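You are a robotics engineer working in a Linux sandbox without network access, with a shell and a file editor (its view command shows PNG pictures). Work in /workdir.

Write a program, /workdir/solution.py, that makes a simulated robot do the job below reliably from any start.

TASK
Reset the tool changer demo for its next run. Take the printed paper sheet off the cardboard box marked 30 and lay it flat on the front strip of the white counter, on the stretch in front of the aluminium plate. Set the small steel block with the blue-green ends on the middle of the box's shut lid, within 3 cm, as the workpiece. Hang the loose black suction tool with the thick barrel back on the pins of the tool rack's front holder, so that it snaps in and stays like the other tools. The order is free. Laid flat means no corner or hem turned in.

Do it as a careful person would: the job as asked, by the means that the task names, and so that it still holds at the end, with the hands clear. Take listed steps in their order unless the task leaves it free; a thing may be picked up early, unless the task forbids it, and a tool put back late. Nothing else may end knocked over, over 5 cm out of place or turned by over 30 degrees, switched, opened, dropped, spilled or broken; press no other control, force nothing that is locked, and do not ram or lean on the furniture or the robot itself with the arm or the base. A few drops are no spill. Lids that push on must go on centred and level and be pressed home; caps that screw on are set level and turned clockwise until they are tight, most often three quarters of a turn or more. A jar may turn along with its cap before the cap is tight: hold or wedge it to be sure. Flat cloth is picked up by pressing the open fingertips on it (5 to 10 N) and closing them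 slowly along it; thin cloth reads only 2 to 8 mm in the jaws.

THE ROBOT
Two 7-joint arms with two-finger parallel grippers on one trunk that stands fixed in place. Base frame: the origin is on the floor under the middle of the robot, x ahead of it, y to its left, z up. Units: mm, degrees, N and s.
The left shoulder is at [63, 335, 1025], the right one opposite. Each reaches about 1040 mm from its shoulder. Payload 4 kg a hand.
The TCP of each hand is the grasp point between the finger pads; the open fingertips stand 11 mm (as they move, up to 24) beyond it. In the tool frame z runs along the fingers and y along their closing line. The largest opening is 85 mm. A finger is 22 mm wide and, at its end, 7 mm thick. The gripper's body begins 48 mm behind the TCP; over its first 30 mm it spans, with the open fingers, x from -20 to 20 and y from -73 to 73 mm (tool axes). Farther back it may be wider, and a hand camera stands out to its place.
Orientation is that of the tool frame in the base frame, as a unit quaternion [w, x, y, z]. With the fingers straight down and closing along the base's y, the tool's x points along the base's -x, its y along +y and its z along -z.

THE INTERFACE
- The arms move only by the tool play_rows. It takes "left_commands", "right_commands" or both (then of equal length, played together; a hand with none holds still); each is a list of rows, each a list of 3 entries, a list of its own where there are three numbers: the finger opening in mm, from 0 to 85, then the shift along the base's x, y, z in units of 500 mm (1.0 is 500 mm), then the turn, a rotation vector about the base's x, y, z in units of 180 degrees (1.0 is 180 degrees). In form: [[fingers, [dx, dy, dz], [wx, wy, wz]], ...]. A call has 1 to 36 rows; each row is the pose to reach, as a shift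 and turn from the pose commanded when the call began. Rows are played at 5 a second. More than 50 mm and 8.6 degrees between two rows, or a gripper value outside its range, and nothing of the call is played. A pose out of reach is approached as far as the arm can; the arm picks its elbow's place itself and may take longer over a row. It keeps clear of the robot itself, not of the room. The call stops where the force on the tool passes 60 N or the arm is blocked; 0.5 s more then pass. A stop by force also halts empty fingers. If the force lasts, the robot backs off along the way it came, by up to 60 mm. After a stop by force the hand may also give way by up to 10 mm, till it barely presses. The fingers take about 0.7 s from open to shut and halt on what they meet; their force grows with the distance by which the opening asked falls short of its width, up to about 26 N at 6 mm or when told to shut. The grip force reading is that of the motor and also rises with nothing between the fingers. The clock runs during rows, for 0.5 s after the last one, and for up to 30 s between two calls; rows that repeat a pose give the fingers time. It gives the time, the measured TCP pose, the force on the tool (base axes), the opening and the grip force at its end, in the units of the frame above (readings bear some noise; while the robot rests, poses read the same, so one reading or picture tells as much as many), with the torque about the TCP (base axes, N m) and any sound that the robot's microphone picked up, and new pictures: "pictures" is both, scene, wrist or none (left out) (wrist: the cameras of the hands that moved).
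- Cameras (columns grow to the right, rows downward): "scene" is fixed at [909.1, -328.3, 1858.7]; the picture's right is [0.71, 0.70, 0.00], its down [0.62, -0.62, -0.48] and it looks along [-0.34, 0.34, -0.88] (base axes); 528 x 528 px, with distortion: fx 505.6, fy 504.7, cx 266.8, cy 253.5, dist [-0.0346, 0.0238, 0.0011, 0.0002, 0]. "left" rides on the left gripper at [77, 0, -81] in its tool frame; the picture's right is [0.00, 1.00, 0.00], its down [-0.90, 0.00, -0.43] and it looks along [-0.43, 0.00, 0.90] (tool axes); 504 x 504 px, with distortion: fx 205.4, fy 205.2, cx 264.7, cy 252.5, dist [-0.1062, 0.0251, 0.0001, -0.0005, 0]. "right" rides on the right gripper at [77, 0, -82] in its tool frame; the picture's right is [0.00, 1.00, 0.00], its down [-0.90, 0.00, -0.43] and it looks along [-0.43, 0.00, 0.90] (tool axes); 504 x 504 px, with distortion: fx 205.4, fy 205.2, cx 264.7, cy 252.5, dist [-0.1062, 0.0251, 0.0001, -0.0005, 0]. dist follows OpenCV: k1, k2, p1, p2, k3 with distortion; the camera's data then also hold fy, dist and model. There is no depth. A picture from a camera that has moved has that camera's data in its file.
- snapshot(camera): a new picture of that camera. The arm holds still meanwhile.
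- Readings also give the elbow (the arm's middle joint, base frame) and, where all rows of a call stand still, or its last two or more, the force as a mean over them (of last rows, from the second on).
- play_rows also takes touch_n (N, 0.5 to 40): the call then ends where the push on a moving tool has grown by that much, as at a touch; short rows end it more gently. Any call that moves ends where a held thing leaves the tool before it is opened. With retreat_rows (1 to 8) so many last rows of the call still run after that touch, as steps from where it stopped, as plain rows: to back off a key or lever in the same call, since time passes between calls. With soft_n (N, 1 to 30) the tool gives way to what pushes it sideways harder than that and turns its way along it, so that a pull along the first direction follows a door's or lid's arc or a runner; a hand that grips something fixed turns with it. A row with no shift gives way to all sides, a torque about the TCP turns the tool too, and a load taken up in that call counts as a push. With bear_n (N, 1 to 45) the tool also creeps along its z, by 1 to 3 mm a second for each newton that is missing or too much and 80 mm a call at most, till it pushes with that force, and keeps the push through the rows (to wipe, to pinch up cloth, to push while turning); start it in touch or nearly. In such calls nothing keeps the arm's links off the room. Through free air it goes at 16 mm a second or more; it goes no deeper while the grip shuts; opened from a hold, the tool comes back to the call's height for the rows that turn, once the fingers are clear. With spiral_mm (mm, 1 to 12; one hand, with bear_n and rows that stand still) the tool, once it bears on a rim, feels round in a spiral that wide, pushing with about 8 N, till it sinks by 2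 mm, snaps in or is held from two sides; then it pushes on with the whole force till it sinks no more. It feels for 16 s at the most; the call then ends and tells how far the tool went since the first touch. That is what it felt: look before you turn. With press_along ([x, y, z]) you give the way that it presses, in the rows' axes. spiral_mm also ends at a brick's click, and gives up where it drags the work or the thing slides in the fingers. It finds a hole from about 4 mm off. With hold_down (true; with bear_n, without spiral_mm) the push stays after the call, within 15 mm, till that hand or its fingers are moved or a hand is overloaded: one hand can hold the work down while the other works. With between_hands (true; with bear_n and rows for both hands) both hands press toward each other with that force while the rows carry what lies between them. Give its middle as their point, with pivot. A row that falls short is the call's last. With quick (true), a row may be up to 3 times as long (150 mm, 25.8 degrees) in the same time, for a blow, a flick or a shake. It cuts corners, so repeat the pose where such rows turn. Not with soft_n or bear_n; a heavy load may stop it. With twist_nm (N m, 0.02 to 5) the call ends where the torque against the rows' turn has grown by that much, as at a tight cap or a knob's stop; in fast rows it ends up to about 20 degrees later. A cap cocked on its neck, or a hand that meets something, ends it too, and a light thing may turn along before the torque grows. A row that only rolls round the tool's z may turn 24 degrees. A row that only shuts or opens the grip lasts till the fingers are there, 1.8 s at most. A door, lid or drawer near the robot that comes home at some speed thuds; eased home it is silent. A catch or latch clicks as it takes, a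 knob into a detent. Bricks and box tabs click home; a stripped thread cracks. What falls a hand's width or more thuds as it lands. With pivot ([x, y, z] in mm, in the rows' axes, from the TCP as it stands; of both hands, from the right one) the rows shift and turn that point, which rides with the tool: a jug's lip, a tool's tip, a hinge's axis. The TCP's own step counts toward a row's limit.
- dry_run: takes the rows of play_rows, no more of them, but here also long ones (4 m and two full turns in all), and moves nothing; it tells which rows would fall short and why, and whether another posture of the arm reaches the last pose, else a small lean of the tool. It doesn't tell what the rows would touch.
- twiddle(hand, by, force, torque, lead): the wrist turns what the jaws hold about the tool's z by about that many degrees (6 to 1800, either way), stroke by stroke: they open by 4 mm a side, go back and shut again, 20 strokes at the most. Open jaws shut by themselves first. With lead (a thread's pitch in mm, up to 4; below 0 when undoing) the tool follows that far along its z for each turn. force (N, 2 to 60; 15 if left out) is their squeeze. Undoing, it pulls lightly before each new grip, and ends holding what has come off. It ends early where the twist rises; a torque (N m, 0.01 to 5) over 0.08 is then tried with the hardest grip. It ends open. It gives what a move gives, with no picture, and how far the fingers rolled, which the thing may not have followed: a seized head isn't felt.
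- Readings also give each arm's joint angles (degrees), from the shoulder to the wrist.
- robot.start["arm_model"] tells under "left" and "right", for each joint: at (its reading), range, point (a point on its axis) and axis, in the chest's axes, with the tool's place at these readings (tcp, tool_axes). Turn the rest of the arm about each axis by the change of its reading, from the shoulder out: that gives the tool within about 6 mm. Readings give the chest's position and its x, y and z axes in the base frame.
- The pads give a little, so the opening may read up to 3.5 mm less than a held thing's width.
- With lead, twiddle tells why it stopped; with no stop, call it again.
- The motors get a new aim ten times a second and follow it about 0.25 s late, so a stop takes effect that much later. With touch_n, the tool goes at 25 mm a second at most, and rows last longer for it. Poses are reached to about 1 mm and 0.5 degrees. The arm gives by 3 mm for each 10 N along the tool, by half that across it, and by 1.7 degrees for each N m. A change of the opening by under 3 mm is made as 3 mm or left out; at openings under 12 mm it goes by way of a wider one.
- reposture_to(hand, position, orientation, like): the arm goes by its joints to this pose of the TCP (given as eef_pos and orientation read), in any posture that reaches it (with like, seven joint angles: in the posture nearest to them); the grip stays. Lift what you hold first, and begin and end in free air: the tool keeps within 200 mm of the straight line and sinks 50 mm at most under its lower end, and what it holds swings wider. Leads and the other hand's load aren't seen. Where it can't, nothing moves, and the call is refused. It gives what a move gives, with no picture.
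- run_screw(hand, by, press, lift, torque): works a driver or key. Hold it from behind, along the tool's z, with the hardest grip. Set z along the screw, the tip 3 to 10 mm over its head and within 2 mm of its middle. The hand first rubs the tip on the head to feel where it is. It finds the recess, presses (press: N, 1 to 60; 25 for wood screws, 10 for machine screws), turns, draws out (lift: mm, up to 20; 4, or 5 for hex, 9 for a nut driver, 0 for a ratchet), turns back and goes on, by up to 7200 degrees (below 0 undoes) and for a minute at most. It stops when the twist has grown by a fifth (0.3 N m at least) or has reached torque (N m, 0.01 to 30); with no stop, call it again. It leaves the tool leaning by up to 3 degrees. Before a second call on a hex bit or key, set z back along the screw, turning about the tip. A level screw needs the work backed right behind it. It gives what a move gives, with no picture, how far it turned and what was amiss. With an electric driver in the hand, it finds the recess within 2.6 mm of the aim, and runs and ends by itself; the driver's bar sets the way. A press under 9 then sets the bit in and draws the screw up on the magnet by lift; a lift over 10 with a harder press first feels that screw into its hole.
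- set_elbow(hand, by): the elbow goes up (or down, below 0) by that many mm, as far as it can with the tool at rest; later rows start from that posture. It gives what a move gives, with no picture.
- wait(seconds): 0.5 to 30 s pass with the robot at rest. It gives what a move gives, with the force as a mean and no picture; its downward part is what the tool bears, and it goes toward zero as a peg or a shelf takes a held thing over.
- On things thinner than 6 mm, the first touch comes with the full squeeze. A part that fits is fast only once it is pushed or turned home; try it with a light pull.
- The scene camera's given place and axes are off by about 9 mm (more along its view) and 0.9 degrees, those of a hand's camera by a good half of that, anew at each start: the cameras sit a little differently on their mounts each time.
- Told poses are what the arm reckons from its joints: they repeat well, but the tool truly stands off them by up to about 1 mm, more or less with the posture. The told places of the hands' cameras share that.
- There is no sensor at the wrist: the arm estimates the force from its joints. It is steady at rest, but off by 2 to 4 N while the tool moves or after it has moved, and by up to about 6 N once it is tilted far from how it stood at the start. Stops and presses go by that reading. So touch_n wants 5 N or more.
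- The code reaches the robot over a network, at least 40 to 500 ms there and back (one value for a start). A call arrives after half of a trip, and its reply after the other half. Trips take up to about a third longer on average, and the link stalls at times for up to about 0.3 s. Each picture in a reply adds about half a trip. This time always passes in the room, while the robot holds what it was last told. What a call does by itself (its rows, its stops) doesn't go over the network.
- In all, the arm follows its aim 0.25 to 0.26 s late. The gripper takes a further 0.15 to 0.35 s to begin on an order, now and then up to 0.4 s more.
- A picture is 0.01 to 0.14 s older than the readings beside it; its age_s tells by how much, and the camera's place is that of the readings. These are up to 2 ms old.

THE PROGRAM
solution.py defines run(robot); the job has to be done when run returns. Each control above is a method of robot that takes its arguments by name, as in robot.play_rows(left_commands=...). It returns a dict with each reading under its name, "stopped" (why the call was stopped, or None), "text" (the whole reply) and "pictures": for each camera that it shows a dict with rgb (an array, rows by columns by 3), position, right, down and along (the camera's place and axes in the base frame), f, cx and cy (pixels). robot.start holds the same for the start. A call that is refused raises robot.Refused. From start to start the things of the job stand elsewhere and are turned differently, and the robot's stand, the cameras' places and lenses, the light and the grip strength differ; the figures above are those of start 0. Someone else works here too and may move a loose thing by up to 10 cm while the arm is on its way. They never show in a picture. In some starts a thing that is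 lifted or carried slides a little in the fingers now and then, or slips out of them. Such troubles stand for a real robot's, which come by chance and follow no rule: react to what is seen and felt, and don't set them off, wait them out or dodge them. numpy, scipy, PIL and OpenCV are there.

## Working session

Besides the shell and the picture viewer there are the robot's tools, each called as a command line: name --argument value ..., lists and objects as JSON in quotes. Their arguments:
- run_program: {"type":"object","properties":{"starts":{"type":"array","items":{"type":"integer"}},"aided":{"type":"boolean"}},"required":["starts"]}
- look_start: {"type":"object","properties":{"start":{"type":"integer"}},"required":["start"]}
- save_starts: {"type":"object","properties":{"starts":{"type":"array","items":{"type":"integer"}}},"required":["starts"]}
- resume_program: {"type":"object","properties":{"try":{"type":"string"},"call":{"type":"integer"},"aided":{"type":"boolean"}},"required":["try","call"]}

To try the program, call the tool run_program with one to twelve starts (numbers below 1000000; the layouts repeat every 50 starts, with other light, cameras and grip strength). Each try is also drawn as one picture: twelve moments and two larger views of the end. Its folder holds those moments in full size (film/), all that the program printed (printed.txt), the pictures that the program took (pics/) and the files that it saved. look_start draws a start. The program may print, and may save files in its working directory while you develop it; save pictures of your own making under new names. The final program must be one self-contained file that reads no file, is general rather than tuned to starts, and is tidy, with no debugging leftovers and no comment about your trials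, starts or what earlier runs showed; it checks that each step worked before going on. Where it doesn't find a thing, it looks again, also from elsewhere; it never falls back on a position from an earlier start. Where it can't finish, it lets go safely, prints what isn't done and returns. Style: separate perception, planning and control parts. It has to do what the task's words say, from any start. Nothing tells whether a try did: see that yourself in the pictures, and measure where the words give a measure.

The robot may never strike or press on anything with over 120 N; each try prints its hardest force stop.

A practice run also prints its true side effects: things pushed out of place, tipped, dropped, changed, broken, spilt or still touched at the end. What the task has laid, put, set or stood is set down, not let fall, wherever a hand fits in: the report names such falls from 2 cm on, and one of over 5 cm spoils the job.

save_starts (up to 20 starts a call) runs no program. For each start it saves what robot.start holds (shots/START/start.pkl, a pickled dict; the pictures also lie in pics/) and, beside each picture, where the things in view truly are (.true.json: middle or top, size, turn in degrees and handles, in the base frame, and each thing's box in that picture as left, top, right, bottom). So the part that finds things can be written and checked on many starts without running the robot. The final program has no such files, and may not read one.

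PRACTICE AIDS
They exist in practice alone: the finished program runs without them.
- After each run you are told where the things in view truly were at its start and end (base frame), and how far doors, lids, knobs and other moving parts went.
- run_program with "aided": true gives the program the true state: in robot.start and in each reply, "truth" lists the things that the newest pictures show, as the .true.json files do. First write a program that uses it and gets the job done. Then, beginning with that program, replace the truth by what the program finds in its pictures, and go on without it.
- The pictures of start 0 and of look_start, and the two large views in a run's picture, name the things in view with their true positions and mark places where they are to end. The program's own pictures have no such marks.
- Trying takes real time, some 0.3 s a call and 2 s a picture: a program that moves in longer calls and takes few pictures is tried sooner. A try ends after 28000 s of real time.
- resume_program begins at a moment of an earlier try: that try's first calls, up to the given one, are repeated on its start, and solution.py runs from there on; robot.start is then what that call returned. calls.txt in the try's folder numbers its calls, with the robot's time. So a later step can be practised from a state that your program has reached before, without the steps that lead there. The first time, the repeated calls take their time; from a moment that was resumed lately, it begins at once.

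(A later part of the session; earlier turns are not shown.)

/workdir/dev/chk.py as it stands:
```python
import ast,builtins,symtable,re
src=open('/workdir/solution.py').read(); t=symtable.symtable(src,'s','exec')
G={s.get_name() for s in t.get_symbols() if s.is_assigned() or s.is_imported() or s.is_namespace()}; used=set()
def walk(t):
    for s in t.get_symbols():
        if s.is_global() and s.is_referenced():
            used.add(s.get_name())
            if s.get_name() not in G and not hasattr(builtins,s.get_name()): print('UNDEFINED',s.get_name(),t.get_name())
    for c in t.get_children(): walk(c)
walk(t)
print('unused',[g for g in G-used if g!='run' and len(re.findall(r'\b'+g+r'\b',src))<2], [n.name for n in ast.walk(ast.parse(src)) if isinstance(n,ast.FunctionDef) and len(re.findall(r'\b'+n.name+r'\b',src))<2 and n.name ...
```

View /tmp/seq.png

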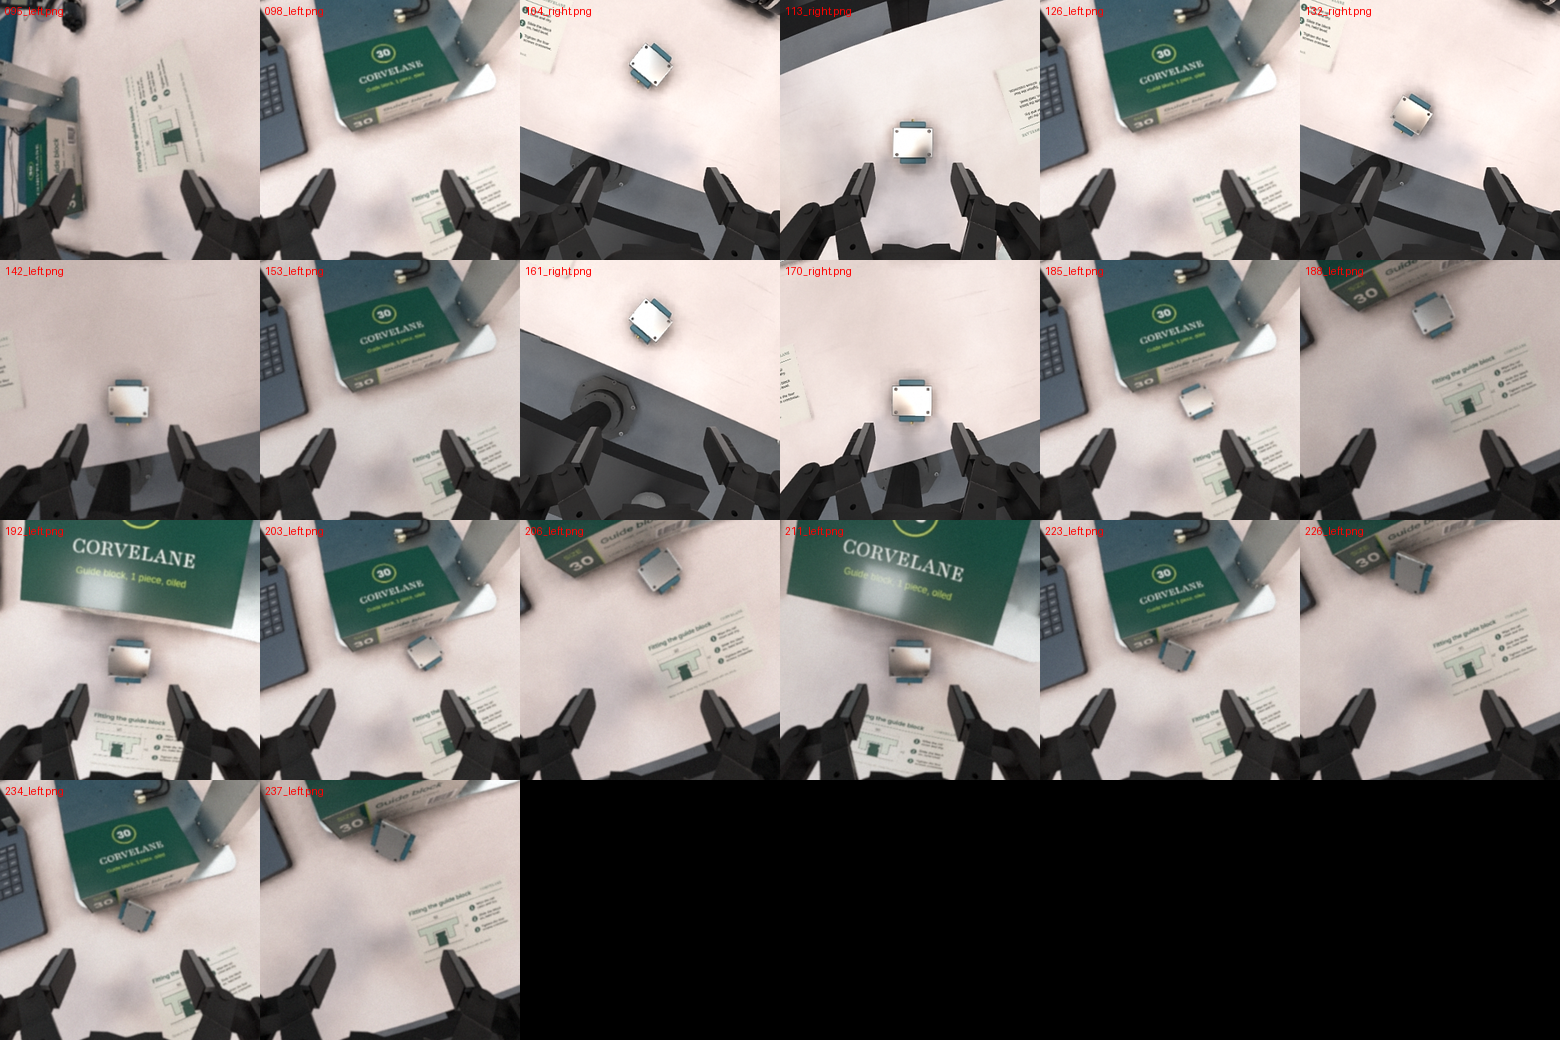

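```bash
cd /workdir && cat src/c_planning.py
```

```text
# ======================================================================================
# Planning
# ======================================================================================

Transfer = namedtuple("Transfer", "cost side grasp goal")

APPROACH = shift(z=-60)  # from a grasp back to where the hand waits and looks
HOVER = shift(z=15)  # from where a thing rests up to where it is carried
FREE_HEIGHT = COUNTER_HEIGHT + 300  # above everything on the counter
REST_POSTURE = (0, -15, 0, 105, 0, 65, 0)  # joint angles with the elbow up and the wrist untwisted
OPENINGS = {"block": 66.0, "tool": 64.0}
BOUNDS = {  # boxes round each thing, as lowest and highest corners in its own frame
    "block": [((-25, -24, 0), (25, 24, 19))],
    "tool": [((-24, -78, -24), (24, 8, 24))],
    "box": [((-56, -84, -68), (56, 84, 0))],
    "rack": [((-40, 3, -200), (280, 75, 6)), ((50, -55, -55), (280, 25, 25)),  # frame and tools
             ((-140, 375, -200), (300, 800, -175)), ((60, 360, -200), (300, 800, 60)),  # a laptop on either side
             ((-140, -800, -200), (300, -370, -175)), ((40, -800, -200), (300, -350, 60))],
}


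def leaning(lean):
    """A hand with its camera toward x, whose fingers lean from straight down toward x."""
    return turn(y=-lean) @ turn(x=180)


def block_grasp(lean):
    """Across the block, with the fingertips just clear of the surface below."""
    sine, cosine = np.sin(np.radians(lean)), np.cos(np.radians(lean))
    return shift(-11 * sine, 0, 3 + finger_reach(BLOCK_WIDTH) * cosine + 11 * abs(sine)) @ leaning(lean)


def tool_grasp(along, roll, pitch, depth, camera_side=1):
    """Across the tool at y = along, with the fingertips depth beyond its axis."""
    return (shift(y=along) @ turn(y=roll) @ turn(z=90 * camera_side) @ leaning(pitch)
            @ shift(z=depth - finger_reach(2 * TOOL_RADIUS)))


# By the head, so that the push goes along the pins, and rolled away from the next tool on the rack.
HANGING_GRASP = tool_grasp(-8, -25, 0, 9)


def sheet_pinch(slope, opening):
    """A hand that closes from above and below, with its lower fingertip's outer edge at the origin."""
    return leaning(90 - slope) @ turn(z=90) @ shift(0, -opening / 2 - 7, -finger_reach(opening))


def room_round(points, things):
    """Each point's distance from the counter or the nearest of the given things."""
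    room = points[:, 2] - COUNTER_HEIGHT
    for name, pose in things.items():
        local = placed(inv(pose), points)
        for low, high in BOUNDS[name]:
            room = np.minimum(room, norm(local - np.clip(local, low, high), axis=1))
    return room


def clearance(hand, opening, things):
    """Least room between the hand, taken as a set of balls, and the counter or the given things."""
    side, reach = opening / 2, finger_reach(opening)
    balls = [(lattice((-11, 11), (-side - 7, side + 7), reach), 0),
             (lattice(0, (-side - 16, side + 16), reach - 42), 14),
             (lattice(0, (-side / 3 - 44, side / 3 + 44), -62), 16),
             (lattice(0, 0, -85), 39), (lattice(0, 0, range(-130, -320, -45)), 48), (lattice(77, 0, -98), 26)]
    centres = placed(hand, np.concatenate([points for points, _ in balls]))
    radii = np.concatenate([np.full(len(points), radius) for points, radius in balls])
    return (room_round(centres, things) - radii).min()


class Reach:
    """What one arm can reach with its elbow up, and the ways there."""

    def __init__(self, start, side):
        model = start["arm_model"][side]
        shoulder, elbow, wrist = np.array(model["point"])[[1, 3, 5]]
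        self.upper_arm, self.forearm, self.hand = norm(np.diff([shoulder, elbow, wrist, model["tcp"]], axis=0), axis=1)
        self.shoulder = start["chest position"] + shoulder @ np.array(start["chest axes"])
        self.outward = np.sign(self.shoulder[1])
        self.home = shift(400, 380 * self.outward, FREE_HEIGHT) @ leaning(25)

    def bearing(self, point):
        return heading(point - self.shoulder)

    def split(self, pose):
        """The hand's twist about the vertical, from facing away from the shoulder, and its tilt."""
        upright = turn(z=-self.bearing(spot(pose))) @ attitude(pose) @ turn(x=180)
        twist = heading((upright[0, 0] + upright[1, 1], upright[1, 0] - upright[0, 1]))
        return np.append(twist, turn_vector(turn(z=-twist) @ upright))

    def slack(self, pose):
        """Roughly how many degrees the arm's joints stay off their limits."""
        line = spot(pose) - self.hand * pose[:3, 2] - self.shoulder
        span = norm(line)
        cosine = (span ** 2 + self.forearm ** 2 - self.upper_arm ** 2) / (2 * span * self.forearm)
        dip = np.degrees(np.arccos(np.clip(cosine, -1, 1)) - np.arcsin(line[2] / span))
        forearm = (turn(z=heading(line)) @ turn(y=dip))[:3, 0]
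        bend = np.degrees(np.arccos(np.clip(forearm @ pose[:3, 2], -1, 1)))
        return min((self.upper_arm + self.forearm - 5 - span) / 2, (span - 270) / 4, 113 - bend,
                   150 - abs(self.split(pose)[0]))

    def sweep(self, start, goal, step=35):
        """Poses along the straight line that turn the hand the way round that its wrist allows."""
        first, last = self.split(start), self.split(goal)
        swing = abs(self.bearing(spot(goal)) - self.bearing(spot(start)))
        count = 1 + int(max(apart(start, goal)[0] / step, (norm(last - first) + 1.5 * swing) / 7))
        return [shift(*point) @ turn(z=self.bearing(point) + angles[0]) @ turn(*angles[1:]) @ turn(x=180)
                for point, angles in zip(np.linspace(spot(start), spot(goal), count + 1)[1:],
                                         np.linspace(first, last, count + 1)[1:])]

    def routes(self, start, goal, opening, things):
        """Free ways from start to goal, the direct one first."""
        least_room = min(12, clearance(start, opening, things) - 1, clearance(goal, opening, things) - 1)
        least_slack = min(0, self.slack(start) - 2, self.slack(goal) - 2)
        detours = [np.eye(4), shift(-25, 0, 45), shift(-70, 0, 20), shift(-70, 0, 100), shift(-170, 0, 140)]
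        for first, second in sorted(product(range(len(detours)), repeat=2), key=sum):
            stops = [start, detours[first] @ start, detours[second] @ goal, goal]
            path = [pose for leg in zip(stops, stops[1:]) for pose in self.sweep(*leg)]
            if all(self.slack(pose) >= least_slack and clearance(pose, opening, things) >= least_room
                   for pose in path):
                yield path

    def viewpoint(self, mount, target, offsets, things):
        """A hand pose that shows the target from the first of the offsets that allows it, or None."""
        for offset in offsets:
            slant = heading((offset[2], norm(offset[:2])))
            camera = shift(*target + offset) @ turn(z=heading(offset) + 180) @ leaning(slant)
            hands = [camera @ turn(z=roll) @ turn(x=-pitch) @ inv(mount)
                     for roll, pitch in product(range(0, 360, 15), (5, 15, 25))]
            hands = [hand for hand in hands if self.slack(hand) > 3 and clearance(hand, FULLY_OPEN, things) > 15]
            if hands:
                return min(hands, key=self.strain)
        return None

    def strain(self, pose):
        return abs(self.split(pose)[0]) / 5 + max(0, 20 - self.slack(pose))


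def way_to_level(hand, level, back):
    """Stops that draw the hand back and take it to a height; where it has far to sink, it draws back first."""
    rise = level - hand[2, 3]
    if rise > -30:
        return [hand, shift(z=rise) @ hand, shift(-back, 0, rise) @ hand]
    return [hand] + [shift(-110 - back / 3, 0, z) @ hand for z in (0, rise)]


def carry_path(reach, name, grasp, start, goal, things):
    """A way for the hand that keeps the held thing low over the counter as long as it can, or None."""
    (low, high), = BOUNDS[name]
    load = placed(inv(grasp), lattice(*np.linspace(low, high, 4).T))

    def margins(pose):
        return [clearance(pose, BLOCK_WIDTH, things), room_round(placed(pose, load), things).min(), reach.slack(pose)]

    least = np.min([(4, 6, 1), margins(start), margins(goal)], axis=0) - 1
    for rise, first_back, last_back in product((0, 40, 70, 100), (0, 70, 150), (0, 70, 150)):
        level = min(start[2, 3], goal[2, 3]) + rise
        stops = way_to_level(start, level, first_back) + way_to_level(goal, level, last_back)[::-1]
        path = [pose for leg in zip(stops, stops[1:]) for pose in reach.sweep(*leg, step=18)]
        if all(np.all(margins(pose) > least) for pose in path):
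            return path
    return None


def block_transfers(goals, quarters=range(4)):
    """Ways to take the block to one of the goals, each given as (cost, pose).

    The hand is turned on the block by one of the quarters: even ones take its steel sides, odd ones its ends.
    """
    return [Transfer(cost + abs(lean) / 2 + quarter % 2 * 20, side,
                     turn(z=90 * quarter) @ block_grasp(lean), goal @ turn(z=-90 * quarter))
            for (cost, goal), side, quarter, lean
            in product(goals, ("left", "right"), quarters, (-20, 0, 15, 25, 35, 45, 55, 63))]


def block_rightings(place):
    """Ways to take an overturned block by its ends and tip it past its side, so that it settles on its foot."""
    return [Transfer(-angle, "left", turn(z=way) @ block_grasp(72),
                     place @ shift(z=24) @ turn(y=angle) @ shift(z=-9.5) @ turn(z=-way))
            for way, angle in product((90, -90), (118, 112, 106, 101, 96))]


def tool_transfers(tool, places):
    """Ways to lay the tool down anew, cheapest where it then lies ready for the hanging grasp."""
    rolls = (-35, -20, -10, -5, 0, 5, 10, 20, 35)
    rolled = roll_of(tool)
    options = []
    for pick_roll, pitch, depth, camera_side in product(rolls, (0, -30, 30, -45, 45), (13, 5), (1, -1)):
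        grasp = tool_grasp(-52, pick_roll - rolled, pitch, depth, camera_side)
        for place_roll, place, yaw in product(rolls, places, (0, -25, 25, -60, 60, -110, 110)):
            new_roll = (rolled + place_roll - pick_roll + 180) % 360 - 180
            cost = (3 * abs(new_roll - 9) + abs(yaw) - depth - camera_side
                    + (abs(pick_roll) + abs(place_roll) + abs(pitch)) / 5)
            goal = shift(z=TOOL_RADIUS) @ place @ turn(z=yaw) @ inv(TOOL_MIDDLE) @ turn(y=new_roll)
            options += [Transfer(cost, "right", grasp, goal), Transfer(cost + 60, "left", grasp, goal)]
    return options


def workable(reach, hand, opening, things):
    """Whether the hand can go in to this pose and out again."""
    return all(reach.slack(pose) > 2 and clearance(pose, opening, things) > 1
               for pose in (hand, hand @ shift(z=-25), hand @ APPROACH))


def near_edge(sheet, box):
    """The middle of the sheet's edge toward the box's front, with x pointing into the sheet."""
    edges = [sheet @ turn(z=90 * k) @ shift(x=-SHEET_HALF[k % 2]) for k in range(4)]
    return max(edges, key=lambda edge: edge[:3, 0] @ box[:3, 0])


def sheet_corners(sheet):
    return placed(sheet, lattice((-1, 1), (-1, 1), 0) * (*SHEET_HALF, 0))
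```

```bash
cd /workdir && cat src/a_geometry.py src/d_control.py
```

```text
"""Reset the tool changer demo.

The sheet goes from the box onto the counter, the steel block onto the box's lid and the
suction tool onto the rack's front holder. Lengths are in mm and angles in degrees. A pose is
a 4 x 4 matrix in the base frame; a grasp is the hand's pose in the frame of the thing held.
"""
from collections import namedtuple
from contextlib import suppress
from itertools import islice, product

import cv2
import numpy as np
from numpy.linalg import inv, norm
from scipy.ndimage import gaussian_filter1d
from scipy.optimize import least_squares
from scipy.spatial.transform import Rotation

# ======================================================================================
# Geometry
# ======================================================================================


def shift(x=0.0, y=0.0, z=0.0):
    pose = np.eye(4)
    pose[:3, 3] = x, y, z
    return pose


def turn(x=0.0, y=0.0, z=0.0):
    """Turn by a rotation vector."""
    pose = np.eye(4)
    pose[:3, :3] = cv2.Rodrigues(np.radians([x, y, z], dtype=float))[0]
    return pose


def spot(pose):
    return pose[:3, 3]


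def attitude(pose):
    return shift(*-spot(pose)) @ pose


def turn_vector(pose):
    return Rotation.from_matrix(pose[:3, :3]).as_rotvec(degrees=True)


def heading(vector):
    return np.degrees(np.arctan2(vector[1], vector[0]))


def placed(pose, points):
    return np.asarray(points, float) @ pose[:3, :3].T + spot(pose)


def apart(first, second):
    """Distance and angle between two poses."""
    between = inv(first) @ second
    return norm(spot(between)), norm(turn_vector(between))


def agree(first, second, distance, angle):
    gap, twist = apart(first, second)
    return gap <= distance and twist <= angle


def lattice(xs, ys, zs):
    return np.array(list(product(*map(np.atleast_1d, (xs, ys, zs)))), float)


# ======================================================================================
# The things' shapes
# ======================================================================================
# sheet: origin in its middle, x toward the title.
# box:   origin in the middle of the lid, x away from the side marked 30.
# block: origin in the middle of its foot, x through the blue-green ends.
# tool:  origin on its axis between the pin holes, y toward the head's end face, holes facing -z.
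# rack:  origin where the front holder takes the tool's origin, x along the rack to the back.
# edge:  origin on the counter's front edge, x onto the counter.

COUNTER_HEIGHT = 850.0
LID_HEIGHT = COUNTER_HEIGHT + 68.0
SEAT_HEIGHT = COUNTER_HEIGHT + 200.6
SEAT_TILT = turn(x=45)
SHEET_HALF = np.array([53.5, 82.5])
BOX_HALF = np.array([55.5, 84.0])
BLOCK_WIDTH = 47.0
TOOL_RADIUS = 24.0
TOOL_MIDDLE = shift(y=-35)
END_FACE = 7.5
PROBE_TIP = (74.5, -68.8, 0.6)  # of the next tool on the rack, from the front holder's tilted seat
STRIP_DEPTH = 250.0
PLATE_SPAN = (23.0, 313.0)  # along the counter, leftward from the rack's origin
FULLY_OPEN = 85.0


def roll_of(tool):
    """How far a lying tool is rolled from having its holes straight down."""
    return heading((tool[2, 2], -tool[2, 0]))


def finger_reach(opening):
    """How far the fingertips stand beyond the TCP; they swing on parallel links."""
    return np.sqrt(57.15 ** 2 - (opening / 2 - 4.9) ** 2) - 32.5


# ======================================================================================
# Control
# ======================================================================================


class Setback(Exception):
    """A step did not go as planned; the job looks again and goes on from what it finds."""


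class Arm:
    """One arm with its gripper and camera. aim is the pose last commanded, pose the one measured."""

    def __init__(self, robot, side):
        self.robot = robot
        self.side = side
        self.reach = Reach(robot.start, side)
        self._take(robot.start)
        self.aim = self.pose
        self.opening = min(self.width, FULLY_OPEN)
        self.told_mounts = []
        self.mount = None

    def _call(self, control, **arguments):
        try:
            return getattr(self.robot, control)(**arguments)
        except self.robot.Refused as refusal:
            raise Setback(f"{control} was refused: {refusal}") from refusal

    def _take(self, reply):
        w, x, y, z = reply[f"{self.side}_orientation"]
        self.pose = shift(*reply[f"{self.side}_eef_pos"])
        self.pose[:3, :3] = Rotation.from_quat([x, y, z, w]).as_matrix()
        self.width = reply[f"{self.side}_grip_width"]
        self.joints = np.array(reply[f"{self.side}_joint angles"])
        self.text = reply["text"]

    def _arrive(self, goal, reply):
        self._take(reply)
        fell_short = "out of reach" in self.text and not agree(self.pose, goal, 2, 1)
        self.aim = self.pose if reply["stopped"] or fell_short else goal
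        if reply["stopped"] or not agree(self.aim, goal, 8, 4):
            raise Setback(reply["stopped"] or "a pose was out of reach")

    def _rows(self, path):
        return {f"{self.side}_commands": [
            [float(self.opening), ((spot(pose) - spot(self.aim)) / 500).tolist(),
             (turn_vector(pose @ inv(self.aim)) / 180).tolist()] for pose in path]}

    def can_follow(self, path):
        stride = max(3, len(path) // 30 + 1)
        try:
            return "fall short" not in self._call("dry_run", **self._rows(path[::stride] + path[-1:]))["text"]
        except Setback:
            return False

    def follow(self, path):
        path = list(path) + [path[-1]]
        for first in range(0, len(path), 36):
            part = path[first:first + 36]
            self._arrive(part[-1], self._call("play_rows", **self._rows(part)))

    def move(self, goal, step=12):
        self.follow(self.reach.sweep(self.aim, goal, step))

    def travel(self, goal, things, opening=FULLY_OPEN):
        """Take the empty hand to the goal, round the things in the way."""
        def free_way():
            routes = self.reach.routes(self.aim, goal, max(self.width, opening), things)
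            return next(filter(self.can_follow, islice(routes, 6)), None)

        path = free_way()
        if path is None:
            self.unwind()
            path = free_way()
        if path is None:
            raise Setback(f"no free way for the {self.side} hand")
        self.opening = opening
        self.follow(path)

    def unwind(self):
        """Draw the hand into free air and go home by the joints, which undoes any twist of the arm."""
        x, _, z = spot(self.aim)
        with suppress(Setback):
            self.move(shift(min(0, 450 - x), 0, max(0, FREE_HEIGHT - z)) @ self.aim, step=25)
        if self.pose[2, 3] > FREE_HEIGHT - 60:
            home = self.reach.home
            orientation = np.roll(Rotation.from_matrix(home[:3, :3]).as_quat(), 1)
            with suppress(Setback):
                self._arrive(home, self._call("reposture_to", hand=self.side, position=spot(home).tolist(),
                                              orientation=orientation.tolist(), like=list(REST_POSTURE)))

    def park(self, things):
        if not agree(self.aim, self.reach.home, 5, 5):
            self.travel(self.reach.home, things)
            if np.abs(self.joints - REST_POSTURE).max() > 45:
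                self.unwind()

    def settle(self):
        """Hold still till the fingers have come to rest, for fresh readings."""
        self.follow([self.aim] * 2)

    def set_fingers(self, opening):
        self.opening = opening
        self.settle()

    def ease_open(self, opening):
        """Open in small steps with pauses, so that a round thing is not set rolling."""
        for width in np.arange(self.width - 3, opening, 3.5):
            self.opening = max(width, 0)
            self.follow([self.aim] * 8)
        self.set_fingers(opening)

    def is_holding(self):
        """Whether the fingers are shut on the block or the tool, which are about equally wide."""
        return self.opening == 0 and 41 < self.width < 54

    def lower_to_touch(self, step, farthest, lag):
        """Go down in steps till something holds the hand back by the given lag; tells whether anything did."""
        for _ in range(int(farthest / step)):
            self.move(shift(z=-step) @ self.aim)
            if self.pose[2, 3] - self.aim[2, 3] > lag:
                return True
        return False

    def calibrate(self, shots):
        """Find the camera's mount from pictures, each with its hand pose, taken with fully open fingers."""
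        self.told_mounts += [inv(hand) @ told_camera(picture) for picture, hand in shots]
        self.mount = true_mount([picture for picture, _ in shots], np.mean(self.told_mounts, axis=0))

    def view_of(self, picture, masked=True):
        hand = told_camera(picture) @ inv(np.mean(self.told_mounts, axis=0))
        return View(picture, hand @ self.mount, hand if masked else None, self.width)

    def picture(self):
        return self._call("snapshot", camera=self.side)["pictures"][self.side]

    def look(self, masked=True):
        picture = self.picture()
        self.told_mounts.append(inv(self.pose) @ told_camera(picture))
        return self.view_of(picture, masked)
```

```bash
cd /workdir && cp solution.py dev/solution_v034.py && cat dev/build.sh dev/ed.py dev/lg.sh; ls dev; for s in 034_start2031 035_start2035 035_start2040; do echo == $s; awk '/snapshot/{n++} n>=15 && n<=16' runs/$s/calls.txt | tr '\n' ';'; echo; done
```

```text
#!/bin/bash
# build.sh [dev] [extra files]
cd /workdir
if [ "$1" = dev ]; then shift; cat src/*.py dev/aid.py "$@" > solution.py; else cat src/*.py | grep -v '#DEV' > solution.py; fi
python3 -m py_compile solution.py && wc -l solution.py
python3 dev/chk.py
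import re
class F:
    def __init__(s,n):
        import glob; s.p=glob.glob('/workdir/src/%s_*.py'%n)[0]; s.s=open(s.p).read()
    def save(s): open(s.p,'w').write(s.s)
    def fn(s,new):
        new=new.strip('\n'); m=re.match(r'( *)(def|class) (\w+)',new); ind=m.group(1)
        hits=list(re.finditer(r'^%s(def|class) %s\b'%(ind,m.group(3)),s.s,re.M)); assert len(hits)==1,(m.group(3),len(hits))
        i=hits[0].start(); e=re.search(r'\n+(?= {0,%d}\S|\Z)'%len(ind),s.s[i:]); s.s=s.s[:i]+new+s.s[i+e.start():]; s.save()
    def r(s,a,b,n=1):
        assert s.s.count(a)==n,(a,s.s.count(a)); s.s=s.s.replace(a,b); s.save()
#!/bin/bash
# lg.sh run [from] [to]
awk -v a=${2:-0} -v b=${3:-9999} '{n=substr($1,2)+0} n>=a&&n<=b {if($2=="dry_run"){c++; if(c>2) next} else c=0; print}' /workdir/runs/$1/log.txt | sed 's/(1 is at the shoulder)//; s/; the commanded pose is now the measured one//; s/(None, None)//; s/  */ /g; s/hand would fall short: row [0-9, ]*//' | cut -c1-170
AB.pkl
S.npy
S2.npy
X.npy
X2.npy
aid.py
base.py
build.sh
c0r.npy
c17r.npy
cal.pkl
chk.py
e1.py
e2.py
e3.py
e4.py
e5.py
e6.py
ed.py
ends.py
fault.py
gcal.py
gcal2.py
kin.py
lg.sh
m1.py
m2.py
m3.py
m4.py
mkfault.py
mont.py
pt.py
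seq.py
sm.py
solution_v034.py
t1.py
t10.py
t11.py
t12.py
t13.py
t14.py
t15.py
t2.py
t3.py
t4.py
t5.py
t6.py
t7.py
t8.py
t9.py
tl.py
vis.py
vv.py
x1.py
x2.py
x3.py
== 034_start2031
84 138.7 s snapshot;85 139.4 s dry_run;86 139.5 s dry_run;87 142.9 s play_rows;88 143.0 s snapshot;89 145.5 s play_rows;90 147.4 s play_rows;91 148.8 s play_rows;92 149.8 s play_rows;93 151.0 s play_rows;94 152.7 s play_rows;95 154.7 s play_rows;96 154.9 s dry_run;97 158.7 s play_rows;98 159.8 s play_rows;99 164.0 s reposture_to;100 164.2 s dry_run;101 167.8 s play_rows;
== 035_start2035
83 153.0 s snapshot;84 153.8 s dry_run;85 154.2 s dry_run;86 154.5 s dry_run;87 154.9 s dry_run;88 155.3 s dry_run;89 155.6 s dry_run;90 161.5 s play_rows;91 161.8 s snapshot;92 164.7 s play_rows;93 166.9 s play_rows;94 168.2 s play_rows;95 169.6 s play_rows;96 171.6 s play_rows;97 174.0 s play_rows;98 174.4 s dry_run;99 181.6 s play_rows;100 181.9 s dry_run;101 185.4 s play_rows;
== 035_start2040
84 137.5 s snapshot;85 138.1 s dry_run;86 138.3 s dry_run;87 141.3 s play_rows;88 141.5 s snapshot;89 144.1 s play_rows;90 146.1 s play_rows;91 147.3 s play_rows;92 148.6 s play_rows;93 150.2 s play_rows;94 152.5 s play_rows;95 152.7 s dry_run;96 156.3 s play_rows;97 156.5 s dry_run;98 160.1 s play_rows;
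```

```bash
cd /workdir && grep -n "^def \|^class \|^[A-Z_]* =" src/b_perception.py; sed -n '/^LOOKS/,/^}/p;/^def still_there/,/^def [a-z_]*(/p;/^def is_overturned/,/^def [a-z_]*(/p;/^def find(/,/^def [a-z_]*(/p' src/b_perception.py
```

```text
13:def contrast(cue, points, offsets, weight=1.0):
20:def border(cue, points, outward, gaps, weight=1.0):
27:def both_ways(*offsets):
31:def outline(cue, xs, ys, z, gaps, weight=1.0, count=4):
38:def circle(radius, y, angles):
44:def moved(pose, contrasts):
48:def sheet_look():
59:def box_look():
67:def block_look():
79:def block_on_lid_look():
91:def tool_look():
102:def rack_look():
113:def holder_contrasts():
127:def head_contrasts(gaps):
138:def end_face_contrasts():
150:def gripper_edges(eye):
165:LOOKS = {"sheet": sheet_look(), "sheet on lid": sheet_look()._replace(height=LID_HEIGHT), "box": box_look(),
169:class View:
228:def mean_of_seen(readings):
232:def score(views, contrasts, poses):
243:def refine(views, contrasts, pose, spread, rounds=12, samples=150):
261:def best_of(fits):
265:def find(views, look):
288:def still_there(view, name, pose):
296:def is_overturned(view, block):
308:def find_box_under(view, sheet):
320:def find_holder(views, rough):
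333:def find_head(view, rough):
350:def find_counter_edge(view):
362:def told_camera(picture):
368:def true_mount(pictures, told_mount):
LOOKS = {"sheet": sheet_look(), "sheet on lid": sheet_look()._replace(height=LID_HEIGHT), "box": box_look(),
         "block": block_look(), "block on lid": block_on_lid_look(), "tool": tool_look(), "rack": rack_look()}


class View:
    """A hand camera's picture, reduced to cues that can be read at points in space."""

    def __init__(self, picture, camera, hand=None, opening=FULLY_OPEN):
        self.picture = picture
        self.camera = camera
        rgb = cv2.GaussianBlur(picture["rgb"].astype(np.float32), (0, 0), 0.6)
        bright = rgb.sum(axis=2)
        red, green, blue = np.moveaxis(rgb / np.median(rgb[bright >= np.percentile(bright, 80)], axis=0), 2, 0)
        grey = (red + green + blue) / 3
        paper = cv2.morphologyEx(grey, cv2.MORPH_CLOSE, np.ones((41, 41)))
        self.cues = {
            "light": 2.5 * grey,
            "glint": 2 * np.log(grey + 0.1),
            "dark": -3 * np.log(grey + 0.3),
            "ink": 0.7 * np.log((paper - grey) / (paper + 0.3) + 0.02),
            "black": -np.log(np.minimum(grey, 1) + 0.1),
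            "bare": 1.5 * np.clip(5 * (grey - 0.55), 0, 1) * np.clip(3 - 20 * np.abs(red - blue), 0, 1),
            "teal": 6 * np.maximum(np.minimum(green, blue) - red, 0) / (grey + 0.2),
            "green": 10 * (green - 0.6 * red - 0.4 * blue) / (grey + 0.2),
            "pine": 10 * np.maximum(green - np.maximum(red, blue), 0) / (grey + 0.2),
            "blue": 6 * (blue - green) / (grey + 0.2),
            "red": 3 * np.maximum(red - np.maximum(green, blue), 0) / (grey + 0.2),
            "gold": 4 * (red - blue) / (grey + 0.2),
        }
        if hand is not None:
            hidden = self._behind_gripper(inv(hand) @ camera, opening)
            for cue in self.cues.values():
                cue[hidden] = np.nan

    def _behind_gripper(self, mount, opening):
        rows, columns = self.picture["rgb"].shape[:2]
        reach, side = finger_reach(opening), opening / 2
        half = [(0, 0, -35), (-11, side - 4, -28), (-11, side - 2, reach), (13, side - 2, reach),
                (13, side + 14, reach), (16, side + 30, reach - 36), (16, side + 38, -70)]
        corners = self._pixels(placed(inv(mount), np.concatenate([np.multiply(half, (1, -1, 1))[::-1], half])))
        below = [(columns, corners[-1, 1]), (columns, rows), (0, rows), (0, corners[0, 1])]
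        polygon = np.concatenate([corners, below]).astype(np.int32)
        return cv2.fillPoly(np.zeros((rows, columns), np.uint8), [polygon], 1) > 0

    def _pixels(self, points):
        """Pixels of points that are given in the camera's frame."""
        lens = self.picture
        k1, k2, p1, p2, k3 = map(float, lens["dist"])
        depth = np.maximum(points[..., 2], 1)
        x, y = np.clip(points[..., 0] / depth, -3, 3), np.clip(points[..., 1] / depth, -3, 3)
        r = x * x + y * y
        scale = 1 + r * (k1 + r * (k2 + r * k3)) + 2 * (p1 * y + p2 * x)
        return np.stack([lens["f"] * (x * scale + p2 * r) + lens["cx"] - 0.5,
                         lens["fy"] * (y * scale + p1 * r) + lens["cy"] - 0.5], axis=-1)

    def read(self, cue, poses, points):
        """The cue at each of the points (columns) for each of the poses (rows); NaN where unseen."""
        seen_from = (inv(self.camera) @ poses).astype(np.float32)
        local = points.astype(np.float32) @ seen_from[:, :3, :3].transpose(0, 2, 1) + seen_from[:, None, :3, 3]
        return cv2.remap(self.cues[cue], self._pixels(local).astype(np.float32), None, cv2.INTER_LINEAR,
                         borderValue=np.nan)


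def mean_of_seen(readings):
    return np.nansum(readings, axis=0) / np.maximum(np.isfinite(readings).sum(axis=0), 1)


def score(views, contrasts, poses):
    """How well the views bear out all the contrasts at each of the poses, from 0 to 1."""
    poses = np.reshape(poses, (-1, 4, 4))
    total = 0
    for cue, more, less, weight in contrasts:
        readings = np.array([view.read(cue, poses, np.concatenate([more, less])) for view in views])
        found = mean_of_seen(np.tanh(np.subtract(*np.split(readings, 2, axis=2)))).mean(axis=1)
        total += weight * np.log((found + np.hypot(found, 0.1)) / 2)
    return np.exp(total / sum(c.weight for c in contrasts))


def refine(views, contrasts, pose, spread, rounds=12, samples=150):
    """The best pose near the given one, and its score, by the cross-entropy method.

    spread is the doubt in the pose's own x, y, z and about these axes; zero keeps one fixed.
    """
    random = np.random.default_rng(0)
    mean, root = np.zeros(6), np.diag(np.array(spread, float))
    for _ in range(rounds):
        steps = mean + random.standard_normal((samples, len(root))) @ root
        changes = np.tile(np.eye(4), (samples, 1, 1))
        changes[:, :3, :3] = Rotation.from_rotvec(steps[:, 3:], degrees=True).as_matrix()
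        changes[:, :3, 3] = steps[:, :3]
        best = steps[np.argsort(-score(views, contrasts, pose @ changes))[:samples // 10]]
        root, mean = (best - mean) / np.sqrt(len(best)), best.mean(axis=0)
    pose = pose @ shift(*mean[:3]) @ turn(*mean[3:])
    return pose, score(views, contrasts, pose)[0]


def best_of(fits):
    return max(fits, key=lambda fit: fit[1])


def find(views, look):
def find(views, look):
    """The pose of a thing that stands level anywhere within reach, or None."""
    """The pose of a thing that stands level anywhere within reach, or None."""
    cell = 3
    cell = 3
    xs, ys = np.arange(280, 1060, cell), np.arange(-700, 600, cell)
    xs, ys = np.arange(280, 1060, cell), np.arange(-700, 600, cell)
    anchor = np.array(look.anchor)
    anchor = np.array(look.anchor)
    lines = np.array([shift(x=x, z=look.height + anchor[2]) for x in xs])
    lines = np.array([shift(x=x, z=look.height + anchor[2]) for x in xs])
    plan = mean_of_seen([view.read(look.cue, lines, lattice(0, ys, 0)) for view in views])
    plan = mean_of_seen([view.read(look.cue, lines, lattice(0, ys, 0)) for view in views])
    blobs = cv2.GaussianBlur(plan, (0, 0), look.size / cell) - cv2.GaussianBlur(plan, (0, 0), 2 * look.size / cell)
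    blobs = cv2.GaussianBlur(plan, (0, 0), look.size / cell) - cv2.GaussianBlur(plan, (0, 0), 2 * look.size / cell)
    peaks = np.argwhere(blobs == cv2.dilate(blobs, np.ones((7, 7))))
    peaks = np.argwhere(blobs == cv2.dilate(blobs, np.ones((7, 7))))
    peaks = peaks[np.argsort(-blobs[tuple(peaks.T)])[:60]]
    peaks = peaks[np.argsort(-blobs[tuple(peaks.T)])[:60]]
    jitter = np.random.default_rng(0).normal(0, look.size / 3, (360, 2))
    jitter = np.random.default_rng(0).normal(0, look.size / 3, (360, 2))
    turns = np.array([shift(*offset) @ turn(z=angle) @ shift(*-anchor) for angle, offset in enumerate(jitter)])
    turns = np.array([shift(*offset) @ turn(z=angle) @ shift(*-anchor) for angle, offset in enumerate(jitter)])
    guesses = []
    guesses = []
    for row, column in peaks:
    for row, column in peaks:
        poses = lines[row] @ shift(y=ys[column]) @ turns
        poses = lines[row] @ shift(y=ys[column]) @ turns
        guesses.append(best_of(zip(poses, score(views, look.contrasts, poses))))
        guesses.append(best_of(zip(poses, score(views, look.contrasts, poses))))
    guesses.sort(key=lambda guess: -guess[1])
    guesses.sort(key=lambda guess: -guess[1])
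    spread = (look.size / 2, look.size / 2, 0, 0, 0, 5)
    spread = (look.size / 2, look.size / 2, 0, 0, 0, 5)
    pose, quality = best_of(refine(views, look.contrasts, guess, spread) for guess, _ in guesses[:6])
    pose, quality = best_of(refine(views, look.contrasts, guess, spread) for guess, _ in guesses[:6])
    LOG(quality)  #DEV
    LOG(quality)  #DEV
    return pose if quality > look.threshold else None
    return pose if quality > look.threshold else None




def still_there(view, name, pose):
def still_there(view, name, pose):
def still_there(view, name, pose):
    """Whether a close view shows the thing where it is thought to be."""
    """Whether a close view shows the thing where it is thought to be."""
    level = pose @ turn(y=-roll_of(pose))
    level = pose @ turn(y=-roll_of(pose))
    seen, quality = refine([view], LOOKS[name].contrasts, level, (2, 2, 0, 0, 0, 2))
    seen, quality = refine([view], LOOKS[name].contrasts, level, (2, 2, 0, 0, 0, 2))
    NOTE('there', name, quality, *apart(seen, level))  #DEV
    NOTE('there', name, quality, *apart(seen, level))  #DEV
    return quality > 0.4 and agree(seen, level, 9, 10)
    return quality > 0.4 and agree(seen, level, 9, 10)




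def is_overturned(view, block):
def is_overturned(view, block):
def is_overturned(view, block):
    """Whether the block lies on its back, so that its channel shows as a dark furrow from end to end."""
    """Whether the block lies on its back, so that its channel shows as a dark furrow from end to end."""
    furrows = []
    furrows = []
    for x in (-21, 0, 21):
    for x in (-21, 0, 21):
        section = view.read("glint", block[None], lattice((x - 1, x, x + 1), range(-13, 14), 18))
        section = view.read("glint", block[None], lattice((x - 1, x, x + 1), range(-13, 14), 18))
        profile = gaussian_filter1d(section.reshape(3, -1).mean(axis=0), 1)
        profile = gaussian_filter1d(section.reshape(3, -1).mean(axis=0), 1)
        rim = np.minimum(np.maximum.accumulate(profile), np.maximum.accumulate(profile[::-1])[::-1])
        rim = np.minimum(np.maximum.accumulate(profile), np.maximum.accumulate(profile[::-1])[::-1])
        furrows.append(np.max(rim - profile))
        furrows.append(np.max(rim - profile))
    LOG(np.median(furrows))  #DEV
    LOG(np.median(furrows))  #DEV
    return np.median(furrows) > 0.2
    return np.median(furrows) > 0.2




def find_box_under(view, sheet):
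def find_box_under(view, sheet):
    """The box's pose from the strip of lid that shows behind the sheet, or None where none shows."""
    side = lattice(BOX_HALF[0] - np.array([4, 8, 12, 16]), BOX_HALF[1], 0)
    contrasts = [LOOKS["box"].contrasts[0], border("pine", side, (0, 1, 0), (2, 6, 14)),
                 border("pine", side * (1, -1, 1), (0, -1, 0), (2, 6, 14))]
    seeds = np.array([shift(*spot(sheet)) @ turn(z=angle) @ shift(x, y)
                      for angle, x, y in lattice(range(-30, 31, 5), range(0, 70, 5), range(-70, 71, 7))])
    pose, quality = refine([view], contrasts, seeds[score([view], contrasts, seeds).argmax()], (3, 3, 0, 0, 0, 2))
    LOG(quality)  #DEV
    return pose if quality > 0.4 else None


def find_holder(views, rough):
    """The rack's exact pose from close views of its front holder, or None."""
    tip = shift(*LOOKS["rack"].anchor)
    seeds = np.array([rough @ tip @ turn(z=angle) @ inv(tip) @ shift(x, y)
                      for angle, x, y in lattice(range(-24, 25), (-4, -2, 0, 2, 4), (-2, 0, 2))])
    contrasts = holder_contrasts()
    spread = (1.5, 1.5, 1.5 if len(views) > 1 else 0, 0, 0, 1)
    seeds = seeds[np.argsort(-score(views, contrasts, seeds))[:4]]
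    pose, quality = best_of(refine(views, contrasts, seed, spread) for seed in seeds)
    LOG(quality)  #DEV
    return pose if quality > 0.25 else None


def find_head(view, rough):
    """The tool's exact pose, roll included, from a close view of its end face, or None."""
    eye = placed(inv(rough), spot(view.camera))
    facing = rough @ turn(y=heading(eye[[2, 0]]))
    wide, narrow, face = head_contrasts((1, 2, 4)), head_contrasts((0.7, 1.4)), end_face_contrasts()
    fits = []
    for doubt in (2, 5, 9):
        pose, _ = refine([view], wide, facing, np.multiply(doubt, (1, 1, 1, 1.5, 0, 1)), samples=600)
        pose, _ = refine([view], narrow, pose, (1, 1, 1, 2, 0, 2))
        rolls = np.array([turn(y=angle) for angle in range(0, 360, 2)])
        roll = rolls[score([view], face, pose @ rolls).argmax()]
        fits.append(refine([view], moved(inv(roll), narrow) + face, pose @ roll, (0.5, 0.5, 0.5, 1, 4, 1), 20, 300))
    pose, quality = best_of(fits)
    LOG(quality)  #DEV
    return pose if quality > 0.35 else None


def find_counter_edge(view):
    """The counter's front edge, where the white top gives way to the floor in a view from above it, or None."""
    lines = [lattice(0, np.linspace(low, low + 120, 15), 0) for low in (-180, -60, 60)]
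    contrasts = [border("bare", line, (-1, 0, 0), (3, 10, 30, 60)) for line in lines]
    eye_x, eye_y, _ = spot(view.camera)
    poses = np.array([shift(x, eye_y, COUNTER_HEIGHT) @ turn(z=angle)
                      for x, angle in product(np.arange(250, eye_x, 5), range(-15, 16, 3))])
    pose, quality = refine([view], contrasts, poses[score([view], contrasts, poses).argmax()], (4, 0, 0, 0, 0, 2))
    NOTE('edge', quality, VEC(pose))  #DEV
    return pose if quality > 0.45 else None


def told_camera(picture):
    camera = shift(*picture["position"])
    camera[:3, :3] = Rotation.from_matrix(np.column_stack([picture[k] for k in ("right", "down", "along")])).as_matrix()
    return camera


def true_mount(pictures, told_mount):
    """Where a camera truly sits on its hand, from where it sees the fully open gripper."""
    views = [View(picture, told_mount) for picture in pictures]
    eye, focal = spot(told_mount), pictures[0]["f"]
    across, along = range(-20, 21, 2), range(-33, 34, 3)
    poses = np.array([shift(*offset) for offset in placed(attitude(told_mount), lattice(across, across, along))])
    silhouette = [border("black", *gripper_edges(eye), (2.5 / focal, 6 / focal))]
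    rough, quality = refine(views, silhouette, poses[score(views, silhouette, poses).argmax()], (1, 1, 1, 0, 0, 0))
    LOG(quality)  #DEV

    def outline_at(fit):
        gripper = rough @ shift(*fit[:3]) @ turn(*fit[3:6])
        points, outward = gripper_edges(placed(inv(gripper), eye))
        return placed(gripper, points), placed(attitude(gripper), outward) / focal

    def misfit(fit, edges, weights):
        """Pixels between outline and edges; the last unknown is how far blur fattens the gripper."""
        points, outward = outline_at(fit)
        across = np.sum((edges - points) * outward, axis=1) / np.sum(outward * outward, axis=1)
        return np.append(weights * (across - fit[6]), 0.5 * fit[3:])

    fit = np.zeros(7)
    for reach in (4, 2.5, 2):
        points, outward = outline_at(fit)
        scans = points[:, None] + np.arange(-reach, reach, 0.1)[:, None] * outward[:, None]
        light = mean_of_seen([view.read("light", np.eye(4)[None], np.concatenate(scans)) for view in views])
        slopes = gaussian_filter1d(light.reshape(len(points), -1), 4, order=1, mode="nearest")
        edges = scans[np.arange(len(points)), slopes.argmax(axis=1)]
        weights = np.clip(40 * slopes.max(axis=1) - 0.3, 0, 1)
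        fit = least_squares(misfit, fit, loss="cauchy", f_scale=0.25, args=(edges, weights)).x
    LOG(fit[6])  #DEV
    return inv(rough @ shift(*fit[:3]) @ turn(*fit[3:6])) @ told_mount
```

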